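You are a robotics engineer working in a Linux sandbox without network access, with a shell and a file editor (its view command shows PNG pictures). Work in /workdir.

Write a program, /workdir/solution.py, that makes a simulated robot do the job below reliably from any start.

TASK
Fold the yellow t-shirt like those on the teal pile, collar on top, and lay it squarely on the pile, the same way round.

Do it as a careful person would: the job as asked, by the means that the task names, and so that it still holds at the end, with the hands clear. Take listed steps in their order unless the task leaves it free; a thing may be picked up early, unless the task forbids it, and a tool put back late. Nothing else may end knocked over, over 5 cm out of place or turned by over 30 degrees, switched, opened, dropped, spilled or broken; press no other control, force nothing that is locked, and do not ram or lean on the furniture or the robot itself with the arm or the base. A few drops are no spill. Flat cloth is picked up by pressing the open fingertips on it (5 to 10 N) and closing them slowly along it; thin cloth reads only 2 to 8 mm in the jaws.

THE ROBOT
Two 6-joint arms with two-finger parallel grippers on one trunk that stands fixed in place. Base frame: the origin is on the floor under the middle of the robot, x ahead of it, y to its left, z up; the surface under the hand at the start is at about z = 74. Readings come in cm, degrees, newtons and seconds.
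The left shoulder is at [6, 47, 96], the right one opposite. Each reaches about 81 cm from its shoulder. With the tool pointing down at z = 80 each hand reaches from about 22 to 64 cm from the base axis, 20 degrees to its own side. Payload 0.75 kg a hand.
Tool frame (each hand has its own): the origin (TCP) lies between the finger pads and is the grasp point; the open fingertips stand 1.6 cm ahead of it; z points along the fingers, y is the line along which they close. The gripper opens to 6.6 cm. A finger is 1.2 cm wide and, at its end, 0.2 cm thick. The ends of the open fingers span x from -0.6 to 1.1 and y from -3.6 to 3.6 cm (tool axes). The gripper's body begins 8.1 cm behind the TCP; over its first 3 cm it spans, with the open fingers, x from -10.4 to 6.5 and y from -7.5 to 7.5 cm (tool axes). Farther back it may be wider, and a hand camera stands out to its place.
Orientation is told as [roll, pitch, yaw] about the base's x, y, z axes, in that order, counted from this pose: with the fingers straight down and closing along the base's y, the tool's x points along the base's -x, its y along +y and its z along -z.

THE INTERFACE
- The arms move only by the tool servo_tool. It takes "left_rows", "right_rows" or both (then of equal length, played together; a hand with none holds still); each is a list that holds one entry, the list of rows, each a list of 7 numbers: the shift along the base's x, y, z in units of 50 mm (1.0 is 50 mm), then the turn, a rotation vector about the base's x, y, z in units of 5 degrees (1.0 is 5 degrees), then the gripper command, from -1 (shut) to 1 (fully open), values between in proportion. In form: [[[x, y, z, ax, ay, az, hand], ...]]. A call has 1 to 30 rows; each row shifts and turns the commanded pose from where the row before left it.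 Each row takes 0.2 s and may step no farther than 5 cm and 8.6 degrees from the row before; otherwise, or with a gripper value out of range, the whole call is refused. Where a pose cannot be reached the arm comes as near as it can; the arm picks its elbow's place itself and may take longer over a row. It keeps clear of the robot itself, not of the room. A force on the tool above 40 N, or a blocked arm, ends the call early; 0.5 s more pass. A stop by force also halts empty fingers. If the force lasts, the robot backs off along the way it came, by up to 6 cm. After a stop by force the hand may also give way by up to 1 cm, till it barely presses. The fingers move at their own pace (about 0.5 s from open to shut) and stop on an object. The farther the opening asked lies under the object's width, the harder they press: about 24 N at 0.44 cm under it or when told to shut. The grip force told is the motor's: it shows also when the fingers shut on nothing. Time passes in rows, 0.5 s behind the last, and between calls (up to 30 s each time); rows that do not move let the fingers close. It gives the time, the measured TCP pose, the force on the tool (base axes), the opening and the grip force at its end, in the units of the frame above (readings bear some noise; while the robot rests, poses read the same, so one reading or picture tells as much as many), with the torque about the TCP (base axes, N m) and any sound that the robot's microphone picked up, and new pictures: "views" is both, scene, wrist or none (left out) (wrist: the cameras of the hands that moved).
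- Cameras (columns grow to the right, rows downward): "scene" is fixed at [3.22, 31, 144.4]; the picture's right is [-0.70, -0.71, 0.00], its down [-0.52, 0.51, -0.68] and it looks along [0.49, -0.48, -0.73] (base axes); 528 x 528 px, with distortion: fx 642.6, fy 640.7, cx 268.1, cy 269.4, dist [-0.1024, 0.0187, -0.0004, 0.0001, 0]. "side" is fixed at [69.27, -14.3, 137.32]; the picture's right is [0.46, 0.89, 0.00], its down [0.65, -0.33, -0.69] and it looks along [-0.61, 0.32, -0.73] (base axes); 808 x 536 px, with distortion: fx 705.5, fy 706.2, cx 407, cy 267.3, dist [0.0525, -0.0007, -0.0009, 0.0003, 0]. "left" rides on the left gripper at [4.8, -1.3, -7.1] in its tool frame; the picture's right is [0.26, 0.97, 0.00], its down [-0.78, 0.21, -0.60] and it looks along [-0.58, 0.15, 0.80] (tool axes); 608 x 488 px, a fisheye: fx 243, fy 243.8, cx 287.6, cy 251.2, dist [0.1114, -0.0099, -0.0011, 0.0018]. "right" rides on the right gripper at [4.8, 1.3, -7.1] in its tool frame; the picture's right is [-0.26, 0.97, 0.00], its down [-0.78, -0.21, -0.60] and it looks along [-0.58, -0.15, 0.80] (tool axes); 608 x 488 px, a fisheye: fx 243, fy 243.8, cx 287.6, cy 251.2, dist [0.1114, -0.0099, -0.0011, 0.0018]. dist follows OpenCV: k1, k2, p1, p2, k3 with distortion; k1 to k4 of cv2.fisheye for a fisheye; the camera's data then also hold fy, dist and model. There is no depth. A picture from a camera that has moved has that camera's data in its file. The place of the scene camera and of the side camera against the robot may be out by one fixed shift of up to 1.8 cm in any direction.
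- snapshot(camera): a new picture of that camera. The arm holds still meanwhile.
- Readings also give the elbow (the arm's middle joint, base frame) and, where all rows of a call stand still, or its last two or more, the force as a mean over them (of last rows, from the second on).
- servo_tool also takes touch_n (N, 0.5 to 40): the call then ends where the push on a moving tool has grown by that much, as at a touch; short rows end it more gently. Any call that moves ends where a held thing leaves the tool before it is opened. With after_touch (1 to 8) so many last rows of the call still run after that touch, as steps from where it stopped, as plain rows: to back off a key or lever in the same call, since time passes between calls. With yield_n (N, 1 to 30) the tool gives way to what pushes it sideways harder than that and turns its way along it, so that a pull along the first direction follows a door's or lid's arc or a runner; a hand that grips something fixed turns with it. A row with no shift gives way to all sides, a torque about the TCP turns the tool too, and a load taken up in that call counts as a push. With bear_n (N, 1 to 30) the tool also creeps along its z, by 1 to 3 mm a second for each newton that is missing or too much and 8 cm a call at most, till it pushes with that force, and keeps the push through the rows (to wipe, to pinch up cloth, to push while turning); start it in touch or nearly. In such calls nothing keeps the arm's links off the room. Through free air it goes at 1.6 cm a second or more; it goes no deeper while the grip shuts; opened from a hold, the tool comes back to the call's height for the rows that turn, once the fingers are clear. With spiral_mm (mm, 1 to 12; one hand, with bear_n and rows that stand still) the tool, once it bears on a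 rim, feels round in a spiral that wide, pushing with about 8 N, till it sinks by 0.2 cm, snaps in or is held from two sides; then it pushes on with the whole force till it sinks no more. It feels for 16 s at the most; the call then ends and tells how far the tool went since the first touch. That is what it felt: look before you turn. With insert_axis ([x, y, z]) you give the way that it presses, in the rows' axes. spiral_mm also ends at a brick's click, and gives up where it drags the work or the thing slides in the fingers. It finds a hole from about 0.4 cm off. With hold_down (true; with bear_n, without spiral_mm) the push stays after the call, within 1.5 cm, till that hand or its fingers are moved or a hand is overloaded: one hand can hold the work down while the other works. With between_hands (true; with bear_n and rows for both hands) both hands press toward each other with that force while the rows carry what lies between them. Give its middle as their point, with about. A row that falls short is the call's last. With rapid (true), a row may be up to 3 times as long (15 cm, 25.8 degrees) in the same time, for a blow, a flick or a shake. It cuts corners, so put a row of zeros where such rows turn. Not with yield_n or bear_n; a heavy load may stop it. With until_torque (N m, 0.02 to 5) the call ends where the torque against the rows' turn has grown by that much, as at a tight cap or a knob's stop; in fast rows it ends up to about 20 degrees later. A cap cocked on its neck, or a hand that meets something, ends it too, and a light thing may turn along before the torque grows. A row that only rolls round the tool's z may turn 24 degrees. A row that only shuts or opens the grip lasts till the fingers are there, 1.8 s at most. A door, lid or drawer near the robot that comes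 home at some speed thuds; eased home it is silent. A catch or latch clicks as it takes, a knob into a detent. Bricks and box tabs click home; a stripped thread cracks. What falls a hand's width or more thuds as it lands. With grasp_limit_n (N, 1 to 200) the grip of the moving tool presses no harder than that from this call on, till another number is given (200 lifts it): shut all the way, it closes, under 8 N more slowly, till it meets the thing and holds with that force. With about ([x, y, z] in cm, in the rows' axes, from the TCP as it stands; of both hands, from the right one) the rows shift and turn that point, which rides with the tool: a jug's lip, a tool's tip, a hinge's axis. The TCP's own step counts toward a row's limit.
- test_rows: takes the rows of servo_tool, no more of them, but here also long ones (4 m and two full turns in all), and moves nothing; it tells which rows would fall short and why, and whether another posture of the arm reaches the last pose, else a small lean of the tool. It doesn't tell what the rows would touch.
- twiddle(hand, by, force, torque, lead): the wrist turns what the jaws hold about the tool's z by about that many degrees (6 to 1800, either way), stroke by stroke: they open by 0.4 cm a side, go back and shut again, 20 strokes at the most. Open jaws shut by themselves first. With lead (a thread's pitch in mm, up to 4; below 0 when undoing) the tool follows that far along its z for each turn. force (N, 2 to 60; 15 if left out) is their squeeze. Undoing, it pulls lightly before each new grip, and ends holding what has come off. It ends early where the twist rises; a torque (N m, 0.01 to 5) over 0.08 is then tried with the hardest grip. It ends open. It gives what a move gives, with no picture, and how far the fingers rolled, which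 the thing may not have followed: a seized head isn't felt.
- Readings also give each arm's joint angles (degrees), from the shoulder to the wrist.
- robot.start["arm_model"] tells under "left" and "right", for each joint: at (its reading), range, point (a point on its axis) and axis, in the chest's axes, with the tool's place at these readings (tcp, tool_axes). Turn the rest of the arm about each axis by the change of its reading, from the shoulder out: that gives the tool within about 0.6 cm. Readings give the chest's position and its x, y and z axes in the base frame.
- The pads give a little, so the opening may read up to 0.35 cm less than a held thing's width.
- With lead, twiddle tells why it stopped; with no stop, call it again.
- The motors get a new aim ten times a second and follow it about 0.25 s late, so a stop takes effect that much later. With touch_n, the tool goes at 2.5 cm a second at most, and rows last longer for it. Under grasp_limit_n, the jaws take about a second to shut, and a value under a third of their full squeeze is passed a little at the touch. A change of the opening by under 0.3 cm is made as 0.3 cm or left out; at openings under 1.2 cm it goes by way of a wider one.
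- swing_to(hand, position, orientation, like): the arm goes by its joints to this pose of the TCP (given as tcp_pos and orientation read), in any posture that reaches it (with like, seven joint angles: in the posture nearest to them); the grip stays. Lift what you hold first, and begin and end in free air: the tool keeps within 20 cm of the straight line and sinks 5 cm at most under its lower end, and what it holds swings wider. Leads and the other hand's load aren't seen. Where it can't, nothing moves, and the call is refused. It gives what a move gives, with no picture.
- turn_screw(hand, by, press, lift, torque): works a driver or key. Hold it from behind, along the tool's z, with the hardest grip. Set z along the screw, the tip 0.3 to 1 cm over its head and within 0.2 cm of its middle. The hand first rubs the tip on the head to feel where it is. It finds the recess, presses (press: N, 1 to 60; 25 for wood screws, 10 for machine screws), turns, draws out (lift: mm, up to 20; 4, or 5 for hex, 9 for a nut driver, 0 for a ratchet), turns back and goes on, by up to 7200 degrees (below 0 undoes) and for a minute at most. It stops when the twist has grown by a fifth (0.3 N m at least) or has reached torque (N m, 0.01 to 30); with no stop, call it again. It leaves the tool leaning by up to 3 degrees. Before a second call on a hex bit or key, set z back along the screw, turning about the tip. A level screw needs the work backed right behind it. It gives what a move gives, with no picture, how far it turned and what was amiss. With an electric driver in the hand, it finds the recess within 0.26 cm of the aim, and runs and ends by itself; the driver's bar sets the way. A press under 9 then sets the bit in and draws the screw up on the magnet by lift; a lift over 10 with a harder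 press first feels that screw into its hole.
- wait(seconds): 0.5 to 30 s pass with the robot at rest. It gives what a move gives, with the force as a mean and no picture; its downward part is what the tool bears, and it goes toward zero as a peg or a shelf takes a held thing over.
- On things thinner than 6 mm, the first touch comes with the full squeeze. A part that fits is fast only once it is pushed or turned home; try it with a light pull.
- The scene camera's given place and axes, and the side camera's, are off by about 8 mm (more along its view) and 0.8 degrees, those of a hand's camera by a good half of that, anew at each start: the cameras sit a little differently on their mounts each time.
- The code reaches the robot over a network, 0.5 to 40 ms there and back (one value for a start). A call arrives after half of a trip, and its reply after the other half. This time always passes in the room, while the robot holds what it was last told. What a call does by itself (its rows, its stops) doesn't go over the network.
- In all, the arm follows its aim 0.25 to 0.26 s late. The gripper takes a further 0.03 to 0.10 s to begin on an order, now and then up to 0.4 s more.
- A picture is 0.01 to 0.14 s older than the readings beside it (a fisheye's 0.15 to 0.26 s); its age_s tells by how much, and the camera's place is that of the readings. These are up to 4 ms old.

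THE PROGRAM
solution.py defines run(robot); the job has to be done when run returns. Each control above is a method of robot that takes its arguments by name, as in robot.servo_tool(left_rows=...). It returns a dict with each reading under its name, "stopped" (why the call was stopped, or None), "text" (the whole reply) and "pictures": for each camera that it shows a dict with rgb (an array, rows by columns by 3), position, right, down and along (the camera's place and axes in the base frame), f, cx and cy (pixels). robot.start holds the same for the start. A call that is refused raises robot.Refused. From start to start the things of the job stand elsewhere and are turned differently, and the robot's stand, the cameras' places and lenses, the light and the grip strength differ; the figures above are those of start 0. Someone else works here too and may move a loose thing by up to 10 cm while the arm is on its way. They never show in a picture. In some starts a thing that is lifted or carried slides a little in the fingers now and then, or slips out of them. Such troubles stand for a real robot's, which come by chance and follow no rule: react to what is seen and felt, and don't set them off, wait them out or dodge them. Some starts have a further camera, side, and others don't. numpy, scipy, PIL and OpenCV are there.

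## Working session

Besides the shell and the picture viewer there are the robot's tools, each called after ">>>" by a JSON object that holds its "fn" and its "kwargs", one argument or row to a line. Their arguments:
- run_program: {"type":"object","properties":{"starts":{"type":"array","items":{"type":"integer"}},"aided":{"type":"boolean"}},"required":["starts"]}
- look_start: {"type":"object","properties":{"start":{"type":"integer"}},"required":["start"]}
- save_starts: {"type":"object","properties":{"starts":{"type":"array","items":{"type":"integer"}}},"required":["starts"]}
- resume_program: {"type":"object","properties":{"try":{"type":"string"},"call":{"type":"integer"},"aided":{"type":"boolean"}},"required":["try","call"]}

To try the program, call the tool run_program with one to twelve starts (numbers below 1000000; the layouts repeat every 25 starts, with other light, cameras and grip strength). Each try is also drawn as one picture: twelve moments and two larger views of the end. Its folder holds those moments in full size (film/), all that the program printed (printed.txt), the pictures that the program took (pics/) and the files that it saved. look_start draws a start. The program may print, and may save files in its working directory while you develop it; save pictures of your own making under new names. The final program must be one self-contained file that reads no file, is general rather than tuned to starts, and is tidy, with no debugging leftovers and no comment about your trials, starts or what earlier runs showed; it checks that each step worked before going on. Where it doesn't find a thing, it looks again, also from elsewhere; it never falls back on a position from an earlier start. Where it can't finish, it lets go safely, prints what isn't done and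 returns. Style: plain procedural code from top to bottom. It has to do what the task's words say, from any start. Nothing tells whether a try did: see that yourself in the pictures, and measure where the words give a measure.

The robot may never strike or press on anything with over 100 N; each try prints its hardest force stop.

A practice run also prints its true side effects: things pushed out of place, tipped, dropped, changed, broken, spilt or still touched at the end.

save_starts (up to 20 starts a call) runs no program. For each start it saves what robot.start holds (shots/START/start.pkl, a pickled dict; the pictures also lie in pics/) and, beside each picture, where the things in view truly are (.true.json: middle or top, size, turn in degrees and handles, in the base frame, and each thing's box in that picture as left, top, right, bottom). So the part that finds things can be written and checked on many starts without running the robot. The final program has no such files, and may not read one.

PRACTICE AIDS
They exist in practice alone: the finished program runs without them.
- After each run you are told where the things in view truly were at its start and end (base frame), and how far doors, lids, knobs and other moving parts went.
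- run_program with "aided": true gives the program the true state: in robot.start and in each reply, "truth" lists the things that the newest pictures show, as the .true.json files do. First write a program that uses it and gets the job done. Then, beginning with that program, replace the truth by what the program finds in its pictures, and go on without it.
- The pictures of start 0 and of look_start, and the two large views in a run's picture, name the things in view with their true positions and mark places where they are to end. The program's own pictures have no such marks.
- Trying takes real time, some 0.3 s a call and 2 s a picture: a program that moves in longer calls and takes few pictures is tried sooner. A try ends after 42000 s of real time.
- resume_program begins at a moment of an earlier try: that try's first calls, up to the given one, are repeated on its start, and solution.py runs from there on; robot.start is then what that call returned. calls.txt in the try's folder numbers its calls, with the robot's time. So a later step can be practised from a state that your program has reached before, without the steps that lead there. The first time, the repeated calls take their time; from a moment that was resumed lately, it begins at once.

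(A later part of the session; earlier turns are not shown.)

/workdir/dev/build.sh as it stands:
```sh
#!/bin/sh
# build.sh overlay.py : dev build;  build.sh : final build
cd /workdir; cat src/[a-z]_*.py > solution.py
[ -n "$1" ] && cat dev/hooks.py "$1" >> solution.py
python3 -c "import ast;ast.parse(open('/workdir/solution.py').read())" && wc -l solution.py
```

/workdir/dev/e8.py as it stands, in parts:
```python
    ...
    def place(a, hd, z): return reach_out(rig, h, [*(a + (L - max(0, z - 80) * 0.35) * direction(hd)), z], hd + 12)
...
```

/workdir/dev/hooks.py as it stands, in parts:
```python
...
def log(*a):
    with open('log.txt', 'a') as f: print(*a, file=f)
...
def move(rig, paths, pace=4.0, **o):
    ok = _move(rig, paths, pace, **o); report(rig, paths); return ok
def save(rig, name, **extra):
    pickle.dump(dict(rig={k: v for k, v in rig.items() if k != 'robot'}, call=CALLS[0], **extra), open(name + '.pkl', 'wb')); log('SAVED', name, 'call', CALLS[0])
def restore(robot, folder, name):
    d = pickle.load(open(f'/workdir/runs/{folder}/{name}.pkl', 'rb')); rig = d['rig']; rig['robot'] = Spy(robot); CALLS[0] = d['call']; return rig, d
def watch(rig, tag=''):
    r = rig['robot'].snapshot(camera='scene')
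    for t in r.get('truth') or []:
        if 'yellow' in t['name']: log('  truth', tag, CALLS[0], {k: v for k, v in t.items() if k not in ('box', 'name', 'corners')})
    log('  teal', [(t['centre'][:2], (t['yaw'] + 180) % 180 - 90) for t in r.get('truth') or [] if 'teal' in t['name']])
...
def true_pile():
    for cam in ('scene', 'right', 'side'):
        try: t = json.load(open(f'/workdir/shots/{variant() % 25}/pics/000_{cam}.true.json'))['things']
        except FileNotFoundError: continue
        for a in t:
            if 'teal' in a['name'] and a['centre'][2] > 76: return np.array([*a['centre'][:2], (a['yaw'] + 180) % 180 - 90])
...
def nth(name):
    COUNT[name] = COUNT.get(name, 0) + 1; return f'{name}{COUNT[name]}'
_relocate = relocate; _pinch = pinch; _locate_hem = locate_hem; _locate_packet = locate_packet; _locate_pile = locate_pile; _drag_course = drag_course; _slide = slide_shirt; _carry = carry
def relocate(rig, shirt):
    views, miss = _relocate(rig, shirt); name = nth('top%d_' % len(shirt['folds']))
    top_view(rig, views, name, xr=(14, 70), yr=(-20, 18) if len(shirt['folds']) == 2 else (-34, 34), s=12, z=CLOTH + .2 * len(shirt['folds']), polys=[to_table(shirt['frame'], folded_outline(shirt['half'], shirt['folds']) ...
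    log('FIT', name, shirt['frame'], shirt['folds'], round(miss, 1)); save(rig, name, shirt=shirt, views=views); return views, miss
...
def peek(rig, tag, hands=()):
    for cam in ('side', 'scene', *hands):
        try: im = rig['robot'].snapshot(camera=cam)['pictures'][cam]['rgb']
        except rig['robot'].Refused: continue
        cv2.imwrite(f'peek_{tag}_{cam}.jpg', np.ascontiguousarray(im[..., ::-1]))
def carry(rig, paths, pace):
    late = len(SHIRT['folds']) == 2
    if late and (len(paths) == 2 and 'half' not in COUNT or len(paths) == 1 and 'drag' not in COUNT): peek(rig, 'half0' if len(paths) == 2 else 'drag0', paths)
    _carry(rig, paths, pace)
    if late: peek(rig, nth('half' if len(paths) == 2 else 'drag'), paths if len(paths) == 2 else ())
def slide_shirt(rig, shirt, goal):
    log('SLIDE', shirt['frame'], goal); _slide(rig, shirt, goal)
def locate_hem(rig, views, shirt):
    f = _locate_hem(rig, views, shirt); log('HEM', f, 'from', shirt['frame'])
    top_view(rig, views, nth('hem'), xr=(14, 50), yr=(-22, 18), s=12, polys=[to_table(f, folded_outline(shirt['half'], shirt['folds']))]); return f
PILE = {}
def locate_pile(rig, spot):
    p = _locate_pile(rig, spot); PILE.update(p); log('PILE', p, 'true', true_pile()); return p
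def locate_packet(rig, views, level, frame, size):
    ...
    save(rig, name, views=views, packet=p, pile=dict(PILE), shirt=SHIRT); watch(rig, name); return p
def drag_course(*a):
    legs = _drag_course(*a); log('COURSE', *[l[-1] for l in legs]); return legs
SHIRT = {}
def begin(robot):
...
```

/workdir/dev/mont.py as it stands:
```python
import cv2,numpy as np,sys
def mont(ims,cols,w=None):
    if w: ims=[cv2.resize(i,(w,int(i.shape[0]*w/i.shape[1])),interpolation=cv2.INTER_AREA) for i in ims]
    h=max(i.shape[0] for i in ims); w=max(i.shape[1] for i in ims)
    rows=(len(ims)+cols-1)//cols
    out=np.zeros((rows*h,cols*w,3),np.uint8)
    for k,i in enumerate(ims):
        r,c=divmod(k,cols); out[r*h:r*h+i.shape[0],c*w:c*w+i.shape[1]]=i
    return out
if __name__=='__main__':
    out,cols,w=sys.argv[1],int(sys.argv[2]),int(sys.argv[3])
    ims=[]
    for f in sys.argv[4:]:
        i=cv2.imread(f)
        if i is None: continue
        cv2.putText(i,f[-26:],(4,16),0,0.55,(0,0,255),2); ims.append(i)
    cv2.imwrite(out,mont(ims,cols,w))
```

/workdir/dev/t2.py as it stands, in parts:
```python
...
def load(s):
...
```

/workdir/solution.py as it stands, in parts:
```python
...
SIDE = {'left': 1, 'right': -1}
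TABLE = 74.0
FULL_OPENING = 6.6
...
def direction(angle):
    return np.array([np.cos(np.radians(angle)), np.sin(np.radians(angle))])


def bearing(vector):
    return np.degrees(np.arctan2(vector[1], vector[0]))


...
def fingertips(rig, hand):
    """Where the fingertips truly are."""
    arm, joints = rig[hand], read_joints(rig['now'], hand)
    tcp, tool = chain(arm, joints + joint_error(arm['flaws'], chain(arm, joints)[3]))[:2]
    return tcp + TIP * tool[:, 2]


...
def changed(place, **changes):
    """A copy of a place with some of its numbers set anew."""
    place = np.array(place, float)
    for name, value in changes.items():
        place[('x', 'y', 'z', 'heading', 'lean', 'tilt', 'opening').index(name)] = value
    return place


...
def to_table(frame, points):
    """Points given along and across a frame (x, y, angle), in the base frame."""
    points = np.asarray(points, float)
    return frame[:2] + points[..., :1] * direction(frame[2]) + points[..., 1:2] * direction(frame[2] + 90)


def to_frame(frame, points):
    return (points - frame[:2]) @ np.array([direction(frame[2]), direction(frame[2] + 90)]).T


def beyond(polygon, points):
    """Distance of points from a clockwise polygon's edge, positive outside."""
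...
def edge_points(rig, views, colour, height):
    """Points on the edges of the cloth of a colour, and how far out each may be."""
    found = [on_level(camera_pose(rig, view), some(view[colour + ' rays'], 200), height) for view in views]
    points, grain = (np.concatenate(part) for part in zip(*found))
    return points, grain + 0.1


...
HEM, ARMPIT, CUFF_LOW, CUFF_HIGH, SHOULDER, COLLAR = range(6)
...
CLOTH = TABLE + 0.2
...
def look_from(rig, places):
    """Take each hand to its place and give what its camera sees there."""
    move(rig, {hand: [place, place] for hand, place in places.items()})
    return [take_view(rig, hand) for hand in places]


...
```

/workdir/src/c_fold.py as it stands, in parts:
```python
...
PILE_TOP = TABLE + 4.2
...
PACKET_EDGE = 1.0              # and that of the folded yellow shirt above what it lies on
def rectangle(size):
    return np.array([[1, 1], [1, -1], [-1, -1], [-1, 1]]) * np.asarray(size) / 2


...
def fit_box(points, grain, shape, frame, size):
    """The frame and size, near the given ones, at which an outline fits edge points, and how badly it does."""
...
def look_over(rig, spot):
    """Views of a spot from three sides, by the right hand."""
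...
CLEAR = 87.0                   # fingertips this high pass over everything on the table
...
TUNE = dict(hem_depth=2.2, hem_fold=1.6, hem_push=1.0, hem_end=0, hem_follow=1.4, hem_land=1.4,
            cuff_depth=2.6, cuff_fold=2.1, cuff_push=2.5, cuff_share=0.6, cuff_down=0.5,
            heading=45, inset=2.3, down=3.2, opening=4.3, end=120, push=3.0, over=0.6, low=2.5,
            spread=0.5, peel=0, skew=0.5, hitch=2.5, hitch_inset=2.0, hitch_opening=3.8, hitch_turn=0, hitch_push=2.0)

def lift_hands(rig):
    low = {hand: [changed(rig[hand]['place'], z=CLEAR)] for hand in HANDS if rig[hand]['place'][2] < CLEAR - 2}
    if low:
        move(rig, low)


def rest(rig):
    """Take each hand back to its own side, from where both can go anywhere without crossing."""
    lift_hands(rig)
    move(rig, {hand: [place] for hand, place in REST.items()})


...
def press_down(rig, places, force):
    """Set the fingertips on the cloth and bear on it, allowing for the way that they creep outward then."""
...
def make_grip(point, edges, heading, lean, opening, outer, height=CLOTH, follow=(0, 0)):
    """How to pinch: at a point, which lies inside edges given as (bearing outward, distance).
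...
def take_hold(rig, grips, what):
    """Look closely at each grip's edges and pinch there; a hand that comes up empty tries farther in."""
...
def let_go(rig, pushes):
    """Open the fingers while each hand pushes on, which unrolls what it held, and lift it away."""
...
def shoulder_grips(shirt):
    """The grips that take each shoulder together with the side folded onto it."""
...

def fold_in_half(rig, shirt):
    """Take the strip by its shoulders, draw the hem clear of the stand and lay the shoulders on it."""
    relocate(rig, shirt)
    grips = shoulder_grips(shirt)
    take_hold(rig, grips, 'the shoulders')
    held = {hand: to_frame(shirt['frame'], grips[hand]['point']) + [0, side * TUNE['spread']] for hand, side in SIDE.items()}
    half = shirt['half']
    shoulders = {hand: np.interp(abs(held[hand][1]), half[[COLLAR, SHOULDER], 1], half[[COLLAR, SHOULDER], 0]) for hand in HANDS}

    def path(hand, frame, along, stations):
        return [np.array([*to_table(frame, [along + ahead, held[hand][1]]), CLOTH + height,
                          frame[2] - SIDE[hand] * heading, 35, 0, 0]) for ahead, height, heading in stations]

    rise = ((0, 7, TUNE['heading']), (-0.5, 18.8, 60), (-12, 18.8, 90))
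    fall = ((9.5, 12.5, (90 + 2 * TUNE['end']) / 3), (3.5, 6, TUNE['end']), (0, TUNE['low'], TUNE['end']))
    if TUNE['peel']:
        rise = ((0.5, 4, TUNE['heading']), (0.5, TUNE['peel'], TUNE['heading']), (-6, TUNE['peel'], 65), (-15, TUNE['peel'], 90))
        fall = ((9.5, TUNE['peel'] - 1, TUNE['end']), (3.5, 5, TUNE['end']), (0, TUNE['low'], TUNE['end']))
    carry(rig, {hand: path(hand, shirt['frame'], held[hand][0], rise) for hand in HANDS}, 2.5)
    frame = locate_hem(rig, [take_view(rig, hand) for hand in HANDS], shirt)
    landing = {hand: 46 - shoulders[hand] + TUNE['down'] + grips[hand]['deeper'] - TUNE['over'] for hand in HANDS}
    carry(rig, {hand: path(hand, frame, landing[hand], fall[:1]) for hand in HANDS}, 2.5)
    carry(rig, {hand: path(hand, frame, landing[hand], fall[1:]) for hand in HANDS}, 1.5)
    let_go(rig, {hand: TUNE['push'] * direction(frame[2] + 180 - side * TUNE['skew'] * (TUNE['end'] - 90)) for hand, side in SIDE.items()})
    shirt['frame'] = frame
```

```bash
cd /workdir && python3 - <<'E'
p='/workdir/src/c_fold.py'; s=open(p).read()
a=s.index('def locate_hem('); b=s.index('def fold_in_half(')
s=s[:a]+'''def fold_in_half(rig, shirt):
    """Take the strip by its shoulders, draw it clear of the stand and peel the chest over onto the lower half."""
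    relocate(rig, shirt)
    grips = shoulder_grips(shirt)
    take_hold(rig, grips, 'the shoulders')
    half = shirt['half']
    held = {hand: to_frame(shirt['frame'], grip['point']) for hand, grip in grips.items()}
    draw = max(1, TUNE['hem_x'] - shirt['frame'][0])
    frame = shirt['frame'] = np.r_[to_table(shirt['frame'], [draw, 0]), shirt['frame'][2]]
    paths = {}
    for hand, side in SIDE.items():
        along, across = held[hand] + [0, side * TUNE['spread']]
        landing = half[COLLAR, 0] - along - TUNE['over']
        stations = ((along, 3, TUNE['heading']), (along - 2.5, 5.5, TUNE['heading']), (along - 8, TUNE['peel'], 65),
                    (along - 20, TUNE['peel'], 90), (landing + 9, TUNE['peel'] - 1, TUNE['end']),
                    (landing + 3.5, 5, TUNE['end']), (landing, TUNE['low'], TUNE['end']))
        paths[hand] = [np.array([*to_table(frame, [ahead, across]), CLOTH + height, frame[2] - side * heading, 35, 0, 0])
                       for ahead, height, heading in stations]
    carry(rig, {hand: path[:5] for hand, path in paths.items()}, 2.5)
    carry(rig, {hand: path[5:] for hand, path in paths.items()}, 1.5)
    let_go(rig, {hand: TUNE['push'] * direction(frame[2] + 180 - side * TUNE['skew'] * (TUNE['end'] - 90))
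                 for hand, side in SIDE.items()})
'''
a=s.index("            heading=45, inset=2.3"); b=s.index("def lift_hands")
s=s[:a]+"""            heading=45, inset=2.3, down=3.2, opening=4.3, end=120, push=3.0, over=3.0, low=2.5, hem_x=25,
            spread=0.5, peel=8, skew=0.5, corner=45, corner_inset=2.3, corner_down=2.3, corner_opening=4.3, climb=6, corner_push=2)


"""+s[b:]
open(p,'w').write(s)
E
cat > src/d_pile.py <<'E'


# ---------------------------------------------------------------- moving the folded shirt and the pile

MEETING = np.array([36.5, -17.0, 50.0])     # a frame for the pile at which both hands can draw the shirt onto it
RUN_UP = 27.0                  # the shirt's middle waits this far beyond the pile's
GYRATION = 8.2                 # mean distance of the pile's underside from its middle
STAND = 19.0                   # the robot's stand ends here


def locate_packet(rig, views, level, frame, size):
    """The box of the folded yellow shirt, which lies on a level near a frame."""
    return fit_box(*edge_points(rig, views, 'yellow', level + PACKET_EDGE), rectangle, frame, size)


def look_at_packet(rig, frame, size):
    rest(rig)
    views = [view for ahead, heading in ((-8, 0), (4, -25)) for view in look_from(rig, {
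        hand: np.array([max(frame[0] + ahead, 30), frame[1] + side * 13, 97, side * heading, 0, 0, FULL_OPENING])
        for hand, side in SIDE.items()})]
    return locate_packet(rig, views, TABLE, frame, size)


def press_and_draw(rig, paths):
    """Press shut fingers on the cloth and draw it along over the table."""
    move(rig, {hand: [changed(path[0], z=CLEAR)] for hand, path in paths.items()})
    press_down(rig, {hand: path[0] for hand, path in paths.items()}, 4)
    for hand in paths:
        rig[hand]['place'][:3] = fingertips(rig, hand)
    move(rig, {hand: [changed(place, z=rig[hand]['place'][2]) for place in path[1:]] for hand, path in paths.items()},
         2.0, bear_n=4, insert_axis=[0, 0, -1])
    for hand in paths:
        rig[hand]['place'][:3] = fingertips(rig, hand)
    lift_hands(rig)


def turn_packet(rig, packet, goal):
    """Turn and shift the folded shirt to a new frame with a hand pressed on either side of its middle."""
    frames = np.linspace(packet['frame'], goal, 20)
    spot = 8.2 * direction(-33)
    press_and_draw(rig, {hand: [np.array([*to_table(frame, side * spot), CLOTH + 0.6,
                                          frame[2] - frames[:, 2].mean() - side * 40, 0, 0, 0]) for frame in frames]
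                         for hand, side in SIDE.items()})


def make_stroke(start, end, size):
    """The even arc on which the two open fingers, set against one side, push the pile from one frame to another.

    Its strain is under 1 if the fingers neither slide along that side nor come near its end.
    """
    angle, chord = end[2] - start[2] + 1e-3, end[:2] - start[:2]
    length = np.linalg.norm(chord) / np.sinc(angle / 360) + 1e-3
    slant = bearing(chord) - start[2] - angle / 2
    way = (90 * round(slant / 90) + 180) % 360 - 180
    slant = np.radians((slant - way + 180) % 360 - 180)
    depth, width = size[::-1] / 2 if way % 180 else size / 2
    offset = -(depth * np.sin(slant) + GYRATION ** 2 * np.radians(angle) / length) / np.cos(slant)
    shares = np.linspace(0, 1, int(length / 2 + abs(angle) / 6) + 2)
    chords = length * shares * np.sinc(shares * angle / 360)
    frames = np.c_[start[:2] + (chords * direction(bearing(chord) - (1 - shares) * angle / 2)).T, start[2] + shares * angle]
    headings = frames[:, 2] + way
    tips = frames[:, :2] + (np.clip(offset, 4.7 - width, width - 4.7) * direction(headings + 90)
                            - (depth + 0.4) * direction(headings)).T
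    return {'frames': frames, 'tips': tips, 'headings': headings, 'length': length + abs(angle) / 6,
            'strain': max(abs(slant) / 0.45, abs(offset) / (width - 2.5))}


def stroke_cost(rig, stroke, size, obstacle):
    """How long and how doubtful a stroke is: strained, near the stand or an obstacle, or hard to reach."""
    frames, tips = stroke['frames'], np.r_[stroke['tips'], [stroke['tips'][0] - 3 * direction(stroke['headings'][0])]]
    nearest = frames[:, 0] - np.abs(direction(frames[:, 2])).T @ size / 2
    faults = [min(STAND + 1, nearest[0], nearest[-1]) - nearest.min(), STAND + 8 - tips[:, 0].min(),
              np.linalg.norm(tips - rig['right']['points'][1, :2], axis=1).max() - 54, 10 * (stroke['strain'] - 1)]
    if obstacle:
        rim = np.r_[rectangle(size), (rectangle(size) + np.roll(rectangle(size), 1, axis=0)) / 2]
        points = np.concatenate([tips] + [to_table(frame, rim) for frame in frames])
        faults.append(2 - beyond(rectangle(obstacle['size']), to_frame(obstacle['frame'], points)).min())
    return stroke['length'] + 30 * stroke['strain'] + 40 * np.maximum(faults, 0).sum()


def next_stroke(rig, start, goal, size, obstacle):
    """The first stroke of the best way, in one stroke or two, from the pile's frame to a goal."""
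    def cost(*frames):
        return sum(stroke_cost(rig, make_stroke(a, b, size), size, obstacle) for a, b in zip(frames, frames[1:]))

    low, high = np.minimum(start, goal) - [6, 6, 25], np.maximum(start, goal) + [8, 6, 25]
    stops = np.random.default_rng(0).uniform(low, high, (1500, 3))
    stop = min(stops, key=lambda frame: cost(start, frame, goal))
    return make_stroke(start, goal if cost(start, goal) < cost(start, stop, goal) else stop, size)


def push_along(rig, stroke):
    """Push the pile by its lowest shirt with the right hand."""
    path = [np.array([*tip, TABLE + 1.1, heading, 20, 0, FULL_OPENING])
            for tip, heading in zip(stroke['tips'], stroke['headings'])]
    before, after = (place - np.r_[3 * direction(place[3]), np.zeros(5)] for place in (path[0], path[-1]))
    move(rig, {'right': [changed(before, z=CLEAR + 2), changed(before, z=PILE_TOP)]})
    move(rig, {'right': [before, *path, path[-1], after, changed(after, z=CLEAR + 2)]}, 2.0)


def fold_corner_grips(packet):
    """The grips at both ends of the fold."""
    frame, grips = packet['frame'], {}
    for hand, side in SIDE.items():
        inset, down = TUNE['corner_inset'], TUNE['corner_down']
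        point = to_table(frame, [down - packet['size'][0] / 2, side * (packet['size'][1] / 2 - inset)])
        edges = [(frame[2] + 180, down), (frame[2] + side * 90, inset), (frame[2] + 180, down)]
        heading = frame[2] + (TUNE['corner'] - 180 if side > 0 else -TUNE['corner'])
        grips[hand] = make_grip(point, edges, heading, 15 * (side > 0), TUNE['corner_opening'], -1, CLOTH + 0.5)
    return grips


def draw_onto_pile(rig, packet, pile):
    """Take the folded shirt by the ends of its fold and draw it up onto the pile."""
    grips = fold_corner_grips(packet)
    rest(rig)
    take_hold(rig, grips, 'the folded shirt')
    paths = {}
    for hand, side in SIDE.items():
        held = to_frame(packet['frame'], grips[hand]['point']) + [0, side * 0.5]
        heading = grips[hand]['heading'] + pile['frame'][2] - packet['frame'][2]
        stations = ((RUN_UP - 1, 1.5), (RUN_UP - 5, TUNE['climb'] - 1), (15, TUNE['climb']), (8, TUNE['climb']), (2.5, 3), (-0.5, 1.8))
        paths[hand] = [np.array([*to_table(pile['frame'], held + [ahead, 0]), PILE_TOP + height, heading,
                                 grips[hand]['lean'], 0, 0]) for ahead, height in stations]
    carry(rig, {hand: path[:3] for hand, path in paths.items()}, 2.0)
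    carry(rig, {hand: path[3:] for hand, path in paths.items()}, 2.0)
    let_go(rig, {hand: TUNE['corner_push'] * direction(pile['frame'][2] + side * (90 + TUNE['corner']))
                 for hand, side in SIDE.items()})
E
python3 - <<'E'
p='/workdir/dev/hooks.py'; s=open(p).read()
s=s.replace(" _locate_hem = locate_hem;","").replace(" _drag_course = drag_course;","")
a=s.index("def locate_hem("); b=s.index("PILE = {}"); s=s[:a]+s[b:]
a=s.index("def drag_course("); b=s.index("SHIRT = {}"); s=s[:a]+s[b:]
a=s.index("def carry("); b=s.index("def slide_shirt("); s=s[:a]+"""def carry(rig, paths, pace):
    _carry(rig, paths, pace)
    if len(SHIRT['folds']) == 2 and PEEK: peek(rig, nth('carry'), paths)
PEEK = True
"""+s[b:]
s=s.replace("log('PILE', p, 'true', true_pile()); return p","log('PILE', p, 'true', true_pile()); watch(rig); return p")
open(p,'w').write(s)
E
cat > dev/e16.py <<'E'
def push_pile(rig, pile, goal, obstacle, locate):
    for _ in range(4):
        miss = pile['frame'] - goal
        if np.hypot(*miss[:2]) < 2 and abs(miss[2]) < 6: return
        stroke = next_stroke(rig, pile['frame'], goal, pile['size'] + 1, obstacle)
        log('STROKE', stroke['frames'][0], stroke['frames'][-1], round(stroke['strain'], 2), stroke['tips'][0], round(stroke['headings'][0]))
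        push_along(rig, stroke)
        pile['frame'] = locate(stroke['frames'][-1])
def run(robot):
    rig, d = restore(robot, '024_start21', 'top2_1'); SHIRT.update(d['shirt']); shirt = SHIRT
    pile = pickle.load(open('/workdir/runs/024_start21/calib.pkl', 'rb'))['pile']; PILE.update(pile); home = pile['frame'].copy()
    try:
        fold_in_half(rig, shirt)
        packet = look_at_packet(rig, np.r_[to_table(shirt['frame'], [11, 0]), shirt['frame'][2] + 180], pile['size'])
        goal = np.r_[to_table(MEETING, [RUN_UP, 0]), MEETING[2]]; turn_packet(rig, packet, goal)
        packet = look_at_packet(rig, goal, pile['size']); rest(rig)
        push_pile(rig, pile, np.r_[to_table(packet['frame'], [-RUN_UP, 0]), packet['frame'][2]], packet, lambda f: locate_pile(rig, f[:2])['frame'])
        save(rig, 'met', pile=pile, packet=packet, shirt=shirt, home=home)
        draw_onto_pile(rig, packet, pile); rest(rig)
        on = lambda f: locate_packet(rig, look_over(rig, f[:2]), PILE_TOP, f, packet['size'])['frame']
        pile['frame'] = on(pile['frame'])
        push_pile(rig, pile, home, None, on); rest(rig)
    except RuntimeError as e: log('TROUBLE', e); lift_hands(rig); return
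E
dev/build.sh dev/e16.py
cat > dev/t16.py <<'E'
exec(open('/workdir/solution.py').read())
L=pickle.load(open('dev/layouts.pkl','rb')); rig=pickle.load(open('runs/022_start1/pile.pkl','rb'))['rig']
size=np.array([22.9,18.9]); pk={'frame':np.r_[to_table(MEETING,[RUN_UP,0]),MEETING[2]],'size':np.array([23,20.])}
for s,(f,p) in L.items():
    out=[]; t=time.time()
    for a,b,ob in ((p,MEETING,pk),(MEETING,p,None)):
        st=next_stroke(rig,a,b,size,ob); S=[st]
        if np.abs(st['frames'][-1]-b).max()>.1: S.append(make_stroke(st['frames'][-1],b,size))
        out.append(' + '.join(f"{k['frames'][-1].round()} s{k['strain']:.2f} f{(stroke_cost(rig,k,size,ob)-k['length']-30*k['strain'])/40:.1f}" for k in S))
    print(s,p.round(),' | '.join(out),round(time.time()-t,1))
E
python3 dev/t16.py
```

```text
1031 solution.py
0 [ 37. -42.   2.] [ 40. -30.  -5.] s0.39 f-0.0 + [ 36. -17.  50.] s0.36 f-0.0 | [ 44. -43.   3.] s0.42 f-0.0 + [ 37. -42.   2.] s0.18 f0.0 1.1
1 [ 49. -31.   4.] [ 49. -37.  21.] s0.38 f0.0 + [ 36. -17.  50.] s0.12 f0.0 | [ 43. -32.   5.] s0.40 f0.0 + [ 49. -31.   4.] s0.17 f-0.0 1.1
2 [ 40. -40. -19.] [ 36. -17.  50.] s0.28 f0.0 | [ 43. -31. -15.] s0.42 f0.0 + [ 40. -40. -19.] s0.04 f0.0 1.2
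3 [ 42. -37.  -1.] [ 36. -17.  50.] s0.29 f0.0 | [ 43. -37.  -1.] s0.46 f0.0 1.1
4 [ 35. -32.  -9.] [ 37. -24.  -7.] s0.20 f0.0 + [ 36. -17.  50.] s0.71 f-0.0 | [ 42. -33. -14.] s0.47 f0.0 + [ 35. -31.  -9.] s0.15 f-0.0 1.1
5 [ 38. -38.   2.] [ 39. -28.   1.] s0.12 f0.0 + [ 36. -17.  50.] s0.58 f0.0 | [ 43. -38.   6.] s0.48 f-0.0 + [ 38. -38.   2.] s0.13 f0.0 1.2
6 [ 50. -36. -14.] [ 49. -41.  11.] s0.57 f-0.0 + [ 36. -17.  50.] s0.13 f0.0 | [ 44. -24.  49.] s0.16 f0.0 + [ 50. -37. -14.] s0.42 f0.0 1.3
7 [ 39. -39.   9.] [ 38. -27.  -5.] s0.11 f0.0 + [ 36. -17.  50.] s0.61 f-0.0 | [ 43. -39.  11.] s0.53 f-0.0 + [ 39. -39.   9.] s0.07 f0.0 1.2
8 [ 43. -33.  -7.] [ 36. -17.  50.] s0.42 f0.0 | [ 43. -33.  -7.] s0.40 f0.0 1.2
9 [ 47. -40.  29.] [ 41. -28.  13.] s0.11 f0.0 + [ 36. -17.  50.] s0.29 f0.0 | [ 47. -40.  29.] s0.62 f0.0 1.2
10 [ 30. -40.   2.] [ 35. -26. -13.] s0.59 f0.7 + [ 37. -17.  50.] s1.08 f0.8 | [ 40. -39.   6.] s0.75 f0.0 + [ 30. -40.   2.] s0.04 f-0.0 1.2
11 [ 40. -30. -10.] [ 36. -17.  50.] s0.46 f0.0 | [ 40. -30. -10.] s0.66 f0.0 1.1
12 [ 49. -36. -15.] [ 48. -40.  10.] s0.54 f0.0 + [ 36. -17.  50.] s0.15 f0.0 | [ 47. -28.  26.] s0.14 f0.0 + [ 49. -36. -15.] s0.50 f0.0 1.2
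13 [ 36. -35. -19.] [ 37. -17.  50.] s0.63 f0.0 | [ 36. -35. -19.] s0.81 f0.0 1.2
14 [ 41. -47.  17.] [ 39. -26.   4.] s0.18 f0.0 + [ 36. -17.  50.] s0.51 f0.0 | [ 31. -11.  17.] s0.45 f0.0 + [ 41. -47.  17.] s0.05 f0.0 1.2
15 [ 37. -47. -20.] [ 40. -35. -16.] s0.06 f-0.0 + [ 36. -17.  50.] s0.36 f-0.0 | [ 37. -47. -20.] s0.58 f0.0 1.3
16 [ 42. -33. -20.] [ 36. -17.  50.] s0.56 f-0.0 | [ 42. -33. -20.] s0.46 f0.0 1.2
17 [ 45. -43. -26.] [ 41. -21.  51.] s0.35 f0.0 + [ 36. -17.  50.] s0.03 f0.0 | [ 45. -43. -26.] s0.23 f0.0 1.3
18 [ 47. -32. -18.] [ 45. -37.  -3.] s0.27 f0.0 + [ 36. -17.  50.] s0.29 f0.0 | [ 42. -22.  48.] s0.10 f0.0 + [ 47. -32. -18.] s0.58 f0.0 1.2
19 [ 36. -32.  35.] [ 33. -28.  49.] s0.42 f0.0 + [ 37. -17.  50.] s0.94 f0.0 | [ 40. -28.  31.] s0.96 f0.0 + [ 36. -32.  35.] s0.40 f-0.0 1.0
20 [ 51. -40.  21.] [ 36. -17.  50.] s0.12 f0.0 | [ 51. -40.  21.] s0.20 f0.0 1.2
21 [ 36. -42.  10.] [ 38. -26.  -6.] s0.38 f-0.0 + [ 36. -17.  50.] s0.54 f0.0 | [ 41. -41.  12.] s0.76 f-0.0 + [ 36. -42.  10.] s0.11 f0.0 1.2
22 [ 39. -40.  13.] [ 37. -25.  -1.] s0.14 f0.0 + [ 36. -17.  50.] s0.72 f-0.0 | [ 43. -39.  14.] s0.59 f0.0 + [ 39. -40.  13.] s0.09 f-0.0 1.2
23 [ 41. -47. -13.] [ 42. -42. -14.] s0.06 f0.0 + [ 36. -17.  50.] s0.22 f-0.0 | [ 41. -47. -13.] s0.43 f0.0 1.3
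24 [ 35. -34. -28.] [ 36. -31. -30.] s0.08 f-0.0 + [ 37. -17.  50.] s0.47 f-0.0 | [ 38. -36. -29.] s0.60 f0.0 + [ 35. -34. -28.] s0.07 f0.0 1.2
```

>>> {"fn": "resume_program", "kwargs": {
  "try": "024_start21",
  "call": 84,
  "aided": true
}}

```text
start 21: the program ran to its end; ended at 350 s after 156 calls; force stops 0; side effects: none; picture: runs/026_start21/film.png
truly, at the start (base frame, cm): yellow t-shirt middle [43.9, 4.4, 74.2], its own corners (two of the hem, then the upper outer ends) [[19.0, -9.5, 74.2], [22.8, 23.6, 74.2], [58.2, 28.2, 74.3], [52.4, -22.0, 74.3]], the middle of its top edge [64.1, 2.1, 74.2], 100% lying open; folded teal t-shirt middle [35.8, -42.1, 77.1], turned -80.0 degrees; folded teal t-shirt middle [37.2, -42.0, 75.0], turned -82.0 degrees
truly, at the end (base frame, cm): yellow t-shirt middle [34.8, -42.5, 79.3], its own corners (two of the hem, then the upper outer ends) [[45.5, -38.0, 79.1], [47.0, -44.0, 79.0], [36.5, -38.7, 78.7], [36.9, -47.7, 79.7]], the middle of its top edge [44.4, -41.3, 78.8], 29% lying open; folded teal t-shirt middle [34.8, -41.8, 77.1], turned -82.0 degrees; folded teal t-shirt middle [36.1, -41.2, 75.0], turned -82.0 degrees
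```

```bash
cd /workdir/runs/026_start21 && grep -E "HELD|TROUBLE|PACKET|TEXT|SAVED|STROKE|PILE|teal" log.txt | sed -E "s/array|np.float64|[{}()']//g" | cut -c1-200; python3 ../../dev/mont.py /tmp/a.png 4 420 packet{1,2}.png end{1,3}.png peek_carry{3,4}_side.jpg peek_carry{3,4}_right.jpg
```

```text
SAVED top2_1 call 91
HELD left: 0.28, [59.5, 4.8], right: 0.39, [59.7, -10.0]
PACKET packet1 frame: [ 32.82,  -3.43, 177.89], size: [20.74, 20.52], miss: 1.3716170653113011
SAVED packet1 call 117
  teal [[35.8, -42.1], 10.0, [37.2, -42.0], 8.0]
PACKET packet2 frame: [53.64,  3.06, 50.23], size: [21.2 , 19.44], miss: 1.7534611185577074
SAVED packet2 call 131
  teal [[35.8, -42.1], 10.0]
STROKE [ 36.14 -42.31  11.38] [ 37.09 -25.89  -7.27] 0.25 [ 35.9  -52.39] 101
PILE frame: [ 35.7 , -25.63,  -2.59], size: [22.06, 17.82], miss: 0.483440497679057 true [ 35.8 -42.1  10. ]
  teal [[35.5, -25.6], -3.0, [36.5, -26.5], -5.0]
STROKE [ 35.7  -25.63  -2.59] [ 35.61 -18.94  50.74] 0.9 [ 41.01 -35.72] 87
PILE frame: [ 34.24, -19.6 ,  44.39], size: [22.08, 17.86], miss: 0.5288577454741217 true [ 35.8 -42.1  10. ]
  teal [[34.0, -19.6], 44.0, [34.8, -19.5], 42.0]
STROKE [ 34.24 -19.6   44.39] [ 37.94 -23.56  22.34] 0.38 [ 29.64 -10.33] -46
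PILE frame: [ 36.55, -23.17,  20.92], size: [22.19, 17.96], miss: 0.5266040365392104 true [ 35.8 -42.1  10. ]
  teal [[36.3, -23.2], 20.0, [37.5, -23.0], 19.0]
STROKE [ 36.55 -23.17  20.92] [ 38.86 -28.68  22.87] 0.06 [ 32.53 -14.17] -69
PILE frame: [ 38.55, -28.04,  20.17], size: [22.01, 17.86], miss: 0.5342180884442469 true [ 35.8 -42.1  10. ]
  teal [[38.3, -28.0], 20.0, [39.4, -27.8], 19.0]
SAVED met call 174
HELD left: 0.21, [42.8, 1.4], right: 0.41, [54.2, -7.9]
PACKET end1 frame: [ 39.77, -28.52,  19.53], size: [21.55, 19.75], miss: 0.7994852653736567 rel [ 0.98 -0.87] -0.6
SAVED end1 call 201
  teal [[38.2, -28.0], 20.0, [39.4, -27.8], 19.0]
STROKE [ 39.77 -28.52  19.53] [ 43.73 -40.76  12.39] 0.08 [ 36.79 -19.14] -70
PACKET end2 frame: [ 43.55, -41.29,   9.29], size: [21.52, 19.89], miss: 0.7320614638546659 rel [  0.12 -14.16] -10.9
SAVED end2 call 210
  teal [[42.1, -40.4], 9.0, [43.4, -39.8], 9.0]
STROKE [ 43.55 -41.29   9.29] [ 36.13 -42.31  11.38] 0.1 [ 55.33 -39.55] -171
PACKET end3 frame: [ 36.93, -42.84,  19.  ], size: [21.51, 19.83], miss: 0.6592950744659571 rel [ -6.63 -13.34] -1.2
SAVED end3 call 219
  teal [[35.4, -42.1], 19.0, [36.5, -41.8], 19.0]
STROKE [ 36.93 -42.84  19.  ] [ 35.29 -38.35  13.47] 0.15 [ 39.45 -52.38] 109
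PACKET end4 frame: [ 35.66, -39.53,  15.15], size: [21.54, 19.52], miss: 0.6702776980572456 rel [-6.68 -9.79] -5.0
SAVED end4 call 229
  teal [[34.2, -38.9], 15.0, [35.4, -38.4], 15.0]
STROKE [ 35.66 -39.53  15.15] [ 36.14 -42.31  11.38] 0.24 [ 35.17 -29.47] -75
PACKET end5 frame: [ 36.19, -42.56,   8.12], size: [21.53, 19.49], miss: 0.6837142576757468 rel [ -7.23 -12.81] -12.1
SAVED end5 call 238
  teal [[34.8, -41.8], 8.0, [36.1, -41.2], 8.0]
```

View /tmp/a.png

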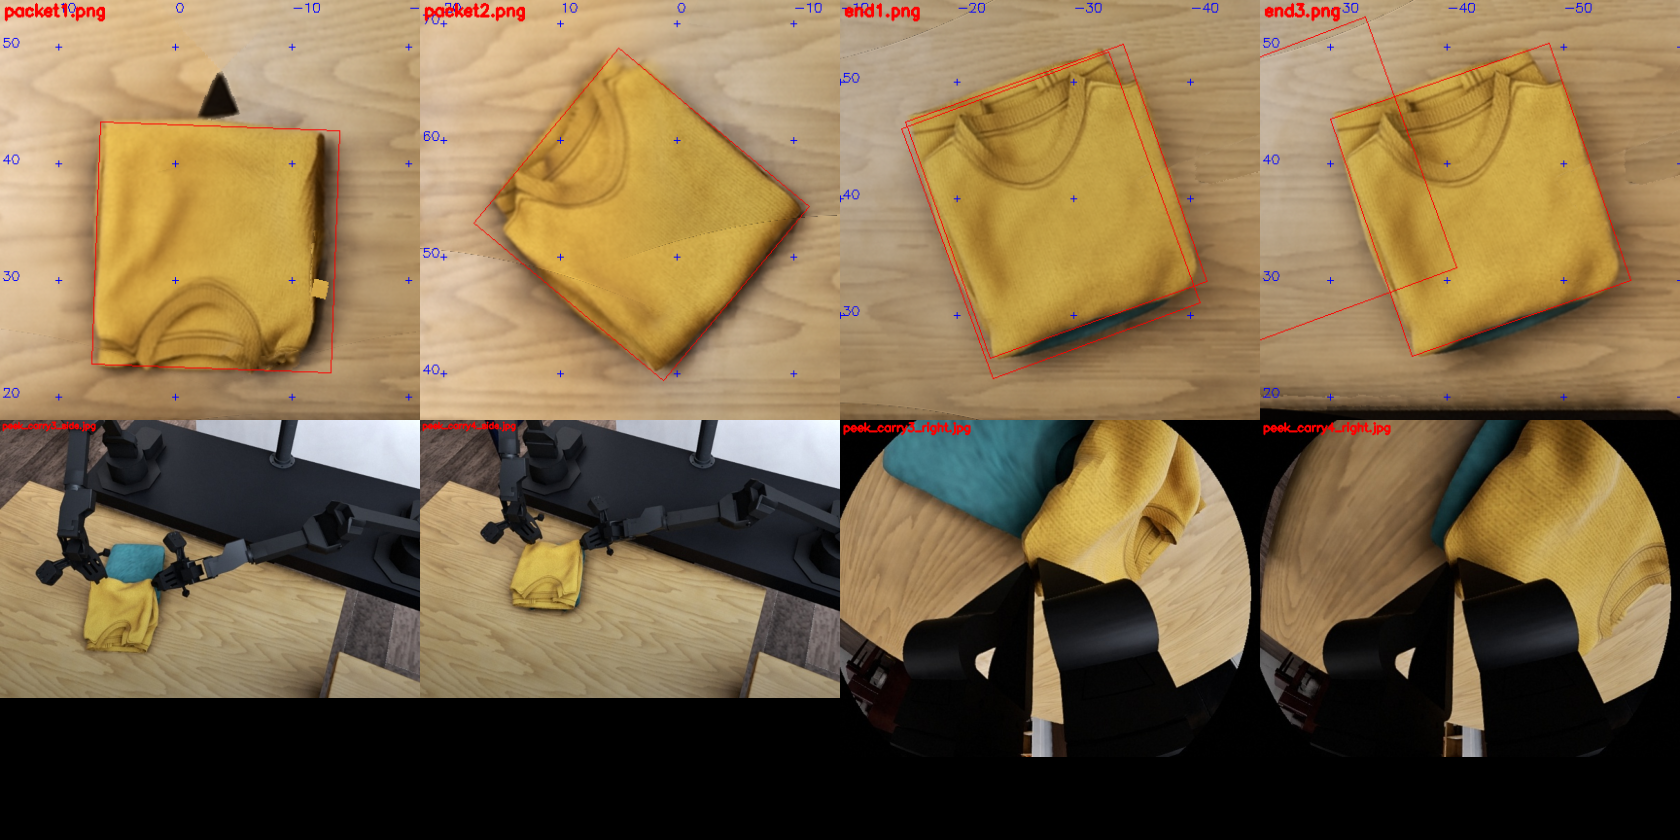

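```bash
cd /workdir
cp -r src dev/src_026; sed -n '/SAVED met/,/PACKET end1/p' runs/026_start21/log.txt | cut -c1-170 | tail -32 | head -24
```

```text
SAVED met call 174
#175 t=241.2 real=406 l [36.  23.  95.   0.   0.   0.   6.6] d=[ 0.1 -0.  -0. ] F=[5.0, -3.4, 1.2] o=6.6 g=0.1 
#175 t=241.2 real=406 r [ 36.  -23.   95.    0.    0.    0.    6.6] d=[-0.1 -0.2 -0. ] F=[5.6, 4.9, 0.9] o=6.55 g=0.0 
#176 t=244.4 real=408 l [ 40.5   1.2  89.  -84.8  15.    0.    6.6] d=[-0.2  0.2 -0.4] F=[-5.3, 7.4, -1.4] o=6.6 g=0.0 
#176 t=244.4 real=408 r [ 54.2 -10.2  89.    5.2   8.5   0.    6.6] d=[-0.5 -0.2 -0.9] F=[-9.5, -7.0, -0.5] o=6.55 g=0.1 
#179 t=245.9 real=413 l [ 40.4   1.6  76.7 -84.8  15.    0.    4.3] d=[-0.1  0.   0.3] F=[2.5, -2.1, 1.9] o=4.3 g=0.0 
#179 t=245.9 real=413 r [ 54.  -10.3  76.7   5.2   9.5   0.    4.3] d=[-0.2  0.   0.4] F=[0.8, 0.1, 1.6] o=4.28 g=0.1 
#180 t=246.8 real=424 l [ 40.4   1.6  74.9 -84.8  15.    0.    4.3] d=[-0.  -0.   0.2] F=[-2.3, 2.7, 4.3] o=4.28 g=0.0 
#180 t=246.8 real=424 r [ 54.  -10.3  74.9   5.2   9.5   0.    4.3] d=[0.3 0.1 0.4] F=[-8.4, -6.7, 4.0] o=4.26 g=0.1 
#181 t=248.3 real=444 l [ 40.4   1.6  74.9 -84.8  15.    0.    4.3] d=[ 0.1 -0.2  0.1] F=[-3.6, 4.6, 8.7] o=4.28 g=0.1 bear
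#181 t=248.3 real=444 r [ 54.  -10.3  74.9   5.2   9.5   0.    4.3] d=[0.5 0.3 0.2] F=[-8.2, -7.1, 8.6] o=4.26 g=0.1 bear
#182 t=250.2 real=473 l [ 40.4   1.6  74.9 -84.8  15.    0.    4.3] d=[ 1.9 -0.5  0. ] F=[-7.4, 5.3, 7.8] o=0.39 g=3.8 bear
#182 t=250.2 real=473 r [ 54.  -10.3  74.9   5.2   9.5   0.    4.3] d=[0.7 2.2 0.2] F=[-8.7, -9.5, 9.2] o=0.46 g=5.9 bear
#183 t=251.7 real=493 l [ 42.8   1.1  78.  -84.8  15.    0.    0. ] d=[ 0.   0.8 -1.5] F=[-0.9, -0.2, -3.8] o=0.21 g=25.3 
#183 t=251.7 real=493 r [54.2 -8.1 78.   5.2  9.5  0.   0. ] d=[-0.7 -0.3 -1.9] F=[9.5, 8.0, -2.8] o=0.41 g=5.2 
HELD {'left': (0.21, [42.8, 1.4]), 'right': (0.41, [54.2, -7.9])}
#184 t=256.4 real=550 l [  42.2  -18.4   84.2 -114.8   15.     0.     0. ] d=[ 0.2  0.1 -0.9] F=[6.7, -10.2, -2.3] o=0.21 g=25.6 
#184 t=256.4 real=550 r [ 47.8 -33.1  84.2 -24.8   0.    0.    0. ] d=[0.3 0.5 1. ] F=[7.0, 2.3, -1.3] o=0.39 g=3.5 
#189 t=259.1 real=589 l [  27.7  -23.7   80.  -114.8   15.     0.     0. ] d=[ 0.1 -0.   1.2] F=[-2.9, 9.4, 2.1] o=0.21 g=25.1 
#189 t=259.1 real=589 r [ 33.2 -38.4  80.  -24.8   0.    0.    0. ] d=[0.1 0.  0.6] F=[5.4, 2.2, -2.4] o=0.39 g=4.6 
#194 t=260.9 real=613 l [  25.9  -22.9   87.  -114.8   15.     0.     2.6] d=[-0.2  0.1 -1.1] F=[5.4, -12.5, -1.9] o=2.6 g=0.1 
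#194 t=260.9 real=613 r [ 32.4 -40.3  87.  -24.8   0.    0.    2.6] d=[-0.1 -0.   0.1] F=[0.0, -0.8, -4.0] o=2.6 g=0.0 
#195 t=265.7 real=616 l [36.  23.  95.   0.   0.   0.   6.6] d=[ 0.2 -0.5  2. ] F=[4.3, -4.4, 0.0] o=6.6 g=0.1 
#195 t=265.7 real=616 r [ 36.  -23.   95.    0.    0.    0.    6.6] d=[-0.1 -0.  -0.3] F=[-4.3, -3.8, -1.7] o=6.6 g=0.0 
```

View /workdir/runs/026_start21/film.png

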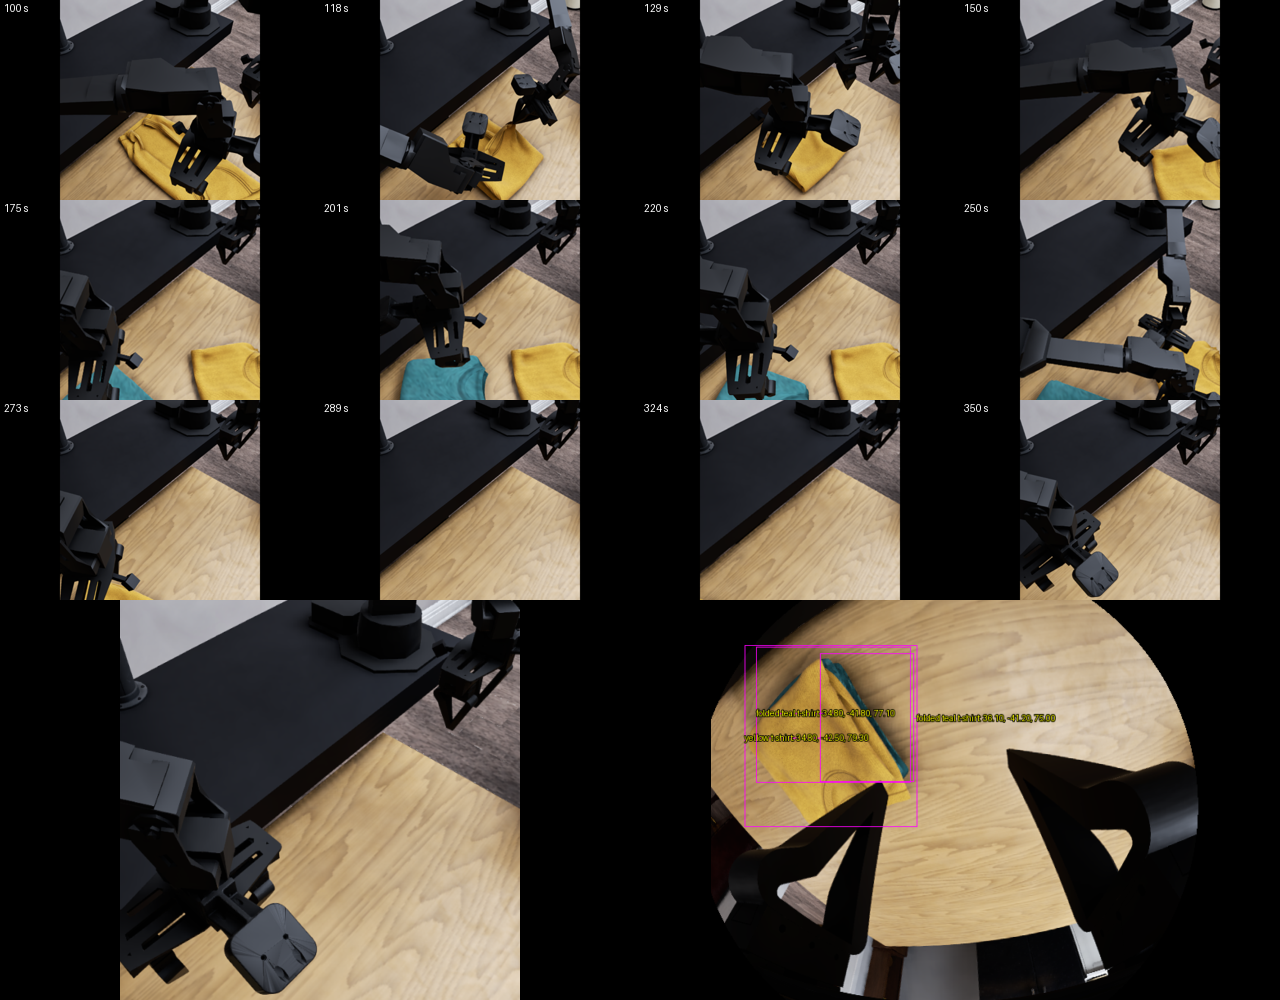

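```bash
cd /workdir && grep -E "truth" runs/026_start21/log.txt | cut -c1-420 | head -12; python3 -c "
import json
t=json.load(open('shots/21/pics/000_side.true.json'))
for a in t['things']: print(a)
print({k:v for k,v in t.items() if k!='things'})"; tail -3 runs/026_start21/log.txt | cut -c1-100
```

```text
  truth packet1 118 {'centre': [33.4, -2.9, 75.2], 'top_z': 77.8, 'own_corners': [[23.3, -6.2, 75.7], [22.8, 0.2, 74.7], [31.5, -7.0, 74.5], [32.4, 2.0, 75.7]], 'lies_open': 0.28, 'neck': [23.3, -2.7, 74.7]}
  truth packet2 132 {'centre': [52.8, 2.4, 75.1], 'top_z': 77.5, 'own_corners': [[56.6, 12.4, 75.7], [61.9, 8.9, 74.7], [50.8, 6.7, 74.5], [57.3, 0.2, 75.7]], 'lies_open': 0.28, 'neck': [59.3, 10.1, 74.6]}
  truth  143 {'centre': [52.8, 2.4, 75.1], 'top_z': 77.5, 'own_corners': [[56.6, 12.4, 75.7], [61.9, 8.9, 74.7], [50.8, 6.7, 74.5], [57.3, 0.2, 75.7]], 'lies_open': 0.28, 'neck': [59.3, 10.1, 74.6]}
  truth  154 {'centre': [52.8, 2.4, 75.1], 'top_z': 77.5, 'own_corners': [[56.6, 12.4, 75.7], [61.9, 8.9, 74.7], [50.8, 6.7, 74.5], [57.3, 0.2, 75.7]], 'lies_open': 0.28, 'neck': [59.3, 10.1, 74.6]}
  truth  164 {'centre': [52.8, 2.4, 75.1], 'top_z': 77.5, 'own_corners': [[56.6, 12.4, 75.7], [61.9, 8.9, 74.7], [50.8, 6.7, 74.5], [57.3, 0.2, 75.7]], 'lies_open': 0.28, 'neck': [59.3, 10.1, 74.6]}
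  truth  174 {'centre': [52.8, 2.4, 75.1], 'top_z': 77.5, 'own_corners': [[56.6, 12.4, 75.7], [61.9, 8.9, 74.7], [50.8, 6.7, 74.5], [57.3, 0.2, 75.7]], 'lies_open': 0.28, 'neck': [59.3, 10.1, 74.6]}
  truth end1 202 {'centre': [38.5, -28.8, 79.3], 'top_z': 81.5, 'own_corners': [[48.0, -22.3, 79.1], [50.6, -27.7, 79.0], [39.4, -24.7, 78.7], [41.5, -33.4, 79.6]], 'lies_open': 0.29, 'neck': [47.6, -25.7, 78.9]}
  truth end2 211 {'centre': [42.2, -41.2, 79.3], 'top_z': 81.5, 'own_corners': [[52.7, -36.5, 79.1], [54.3, -42.3, 79.0], [43.8, -37.3, 78.7], [44.4, -46.3, 79.6]], 'lies_open': 0.29, 'neck': [51.7, -39.8, 78.8]}
  truth end3 220 {'centre': [35.6, -42.9, 79.3], 'top_z': 81.4, 'own_corners': [[45.2, -36.5, 79.1], [47.7, -42.0, 79.0], [36.5, -38.8, 78.7], [38.6, -47.6, 79.6]], 'lies_open': 0.29, 'neck': [44.8, -39.9, 78.8]}
  truth end4 230 {'centre': [34.3, -39.6, 79.3], 'top_z': 81.4, 'own_corners': [[44.3, -33.9, 79.1], [46.6, -39.5, 79.0], [35.6, -35.6, 78.7], [37.0, -44.5, 79.7]], 'lies_open': 0.29, 'neck': [43.7, -37.2, 78.8]}
  truth end5 239 {'centre': [34.8, -42.5, 79.3], 'top_z': 81.4, 'own_corners': [[45.5, -38.0, 79.1], [47.0, -44.0, 79.0], [36.5, -38.7, 78.7], [36.9, -47.7, 79.7]], 'lies_open': 0.29, 'neck': [44.4, -41.3, 78.8]}
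{'name': 'yellow t-shirt', 'centre': [43.9, 4.4, 74.2], 'corners': [[22.8, 23.6, 74.2], [19.0, -9.5, 74.2], [52.4, -22.0, 74.3], [58.2, 28.2, 74.3]], 'top_z': 74.8, 'own_corners': [[19.0, -9.5, 74.2], [22.8, 23.6, 74.2], [58.2, 28.2, 74.3], [52.4, -22.0, 74.3]], 'lies_open': 1.0, 'neck': [64.1, 2.1, 74.2], 'box': [246, 252, 597, 537]}
{'name': 'folded teal t-shirt', 'centre': [35.8, -42.1, 77.1], 'size': [18.9, 22.9, 2.1], 'yaw': -80.0, 'tilt': 0, 'foot_top_z': [76.1, 78.2], 'box': [115, 199, 258, 319]}
{'name': 'folded teal t-shirt', 'centre': [37.2, -42.0, 75.0], 'size': [18.9, 22.9, 2.1], 'yaw': -82.0, 'tilt': 0, 'foot_top_z': [73.8, 76.2], 'box': [114, 226, 258, 328]}
{'time_s': 0.0}
  teal [([34.8, -41.8], 8.0), ([36.1, -41.2], 8.0)]
#240 t=349.6 real=773 l [36.  23.  95.   0.   0.   0.   6.6] d=[ 0.1 -0.1 -0. ] F=[3.8, -4.7, 1.0] o
#240 t=349.6 real=773 r [ 36.  -23.   95.    0.    0.    0.    6.6] d=[-0.1  0.  -0.2] F=[-4.0, -2.8
```

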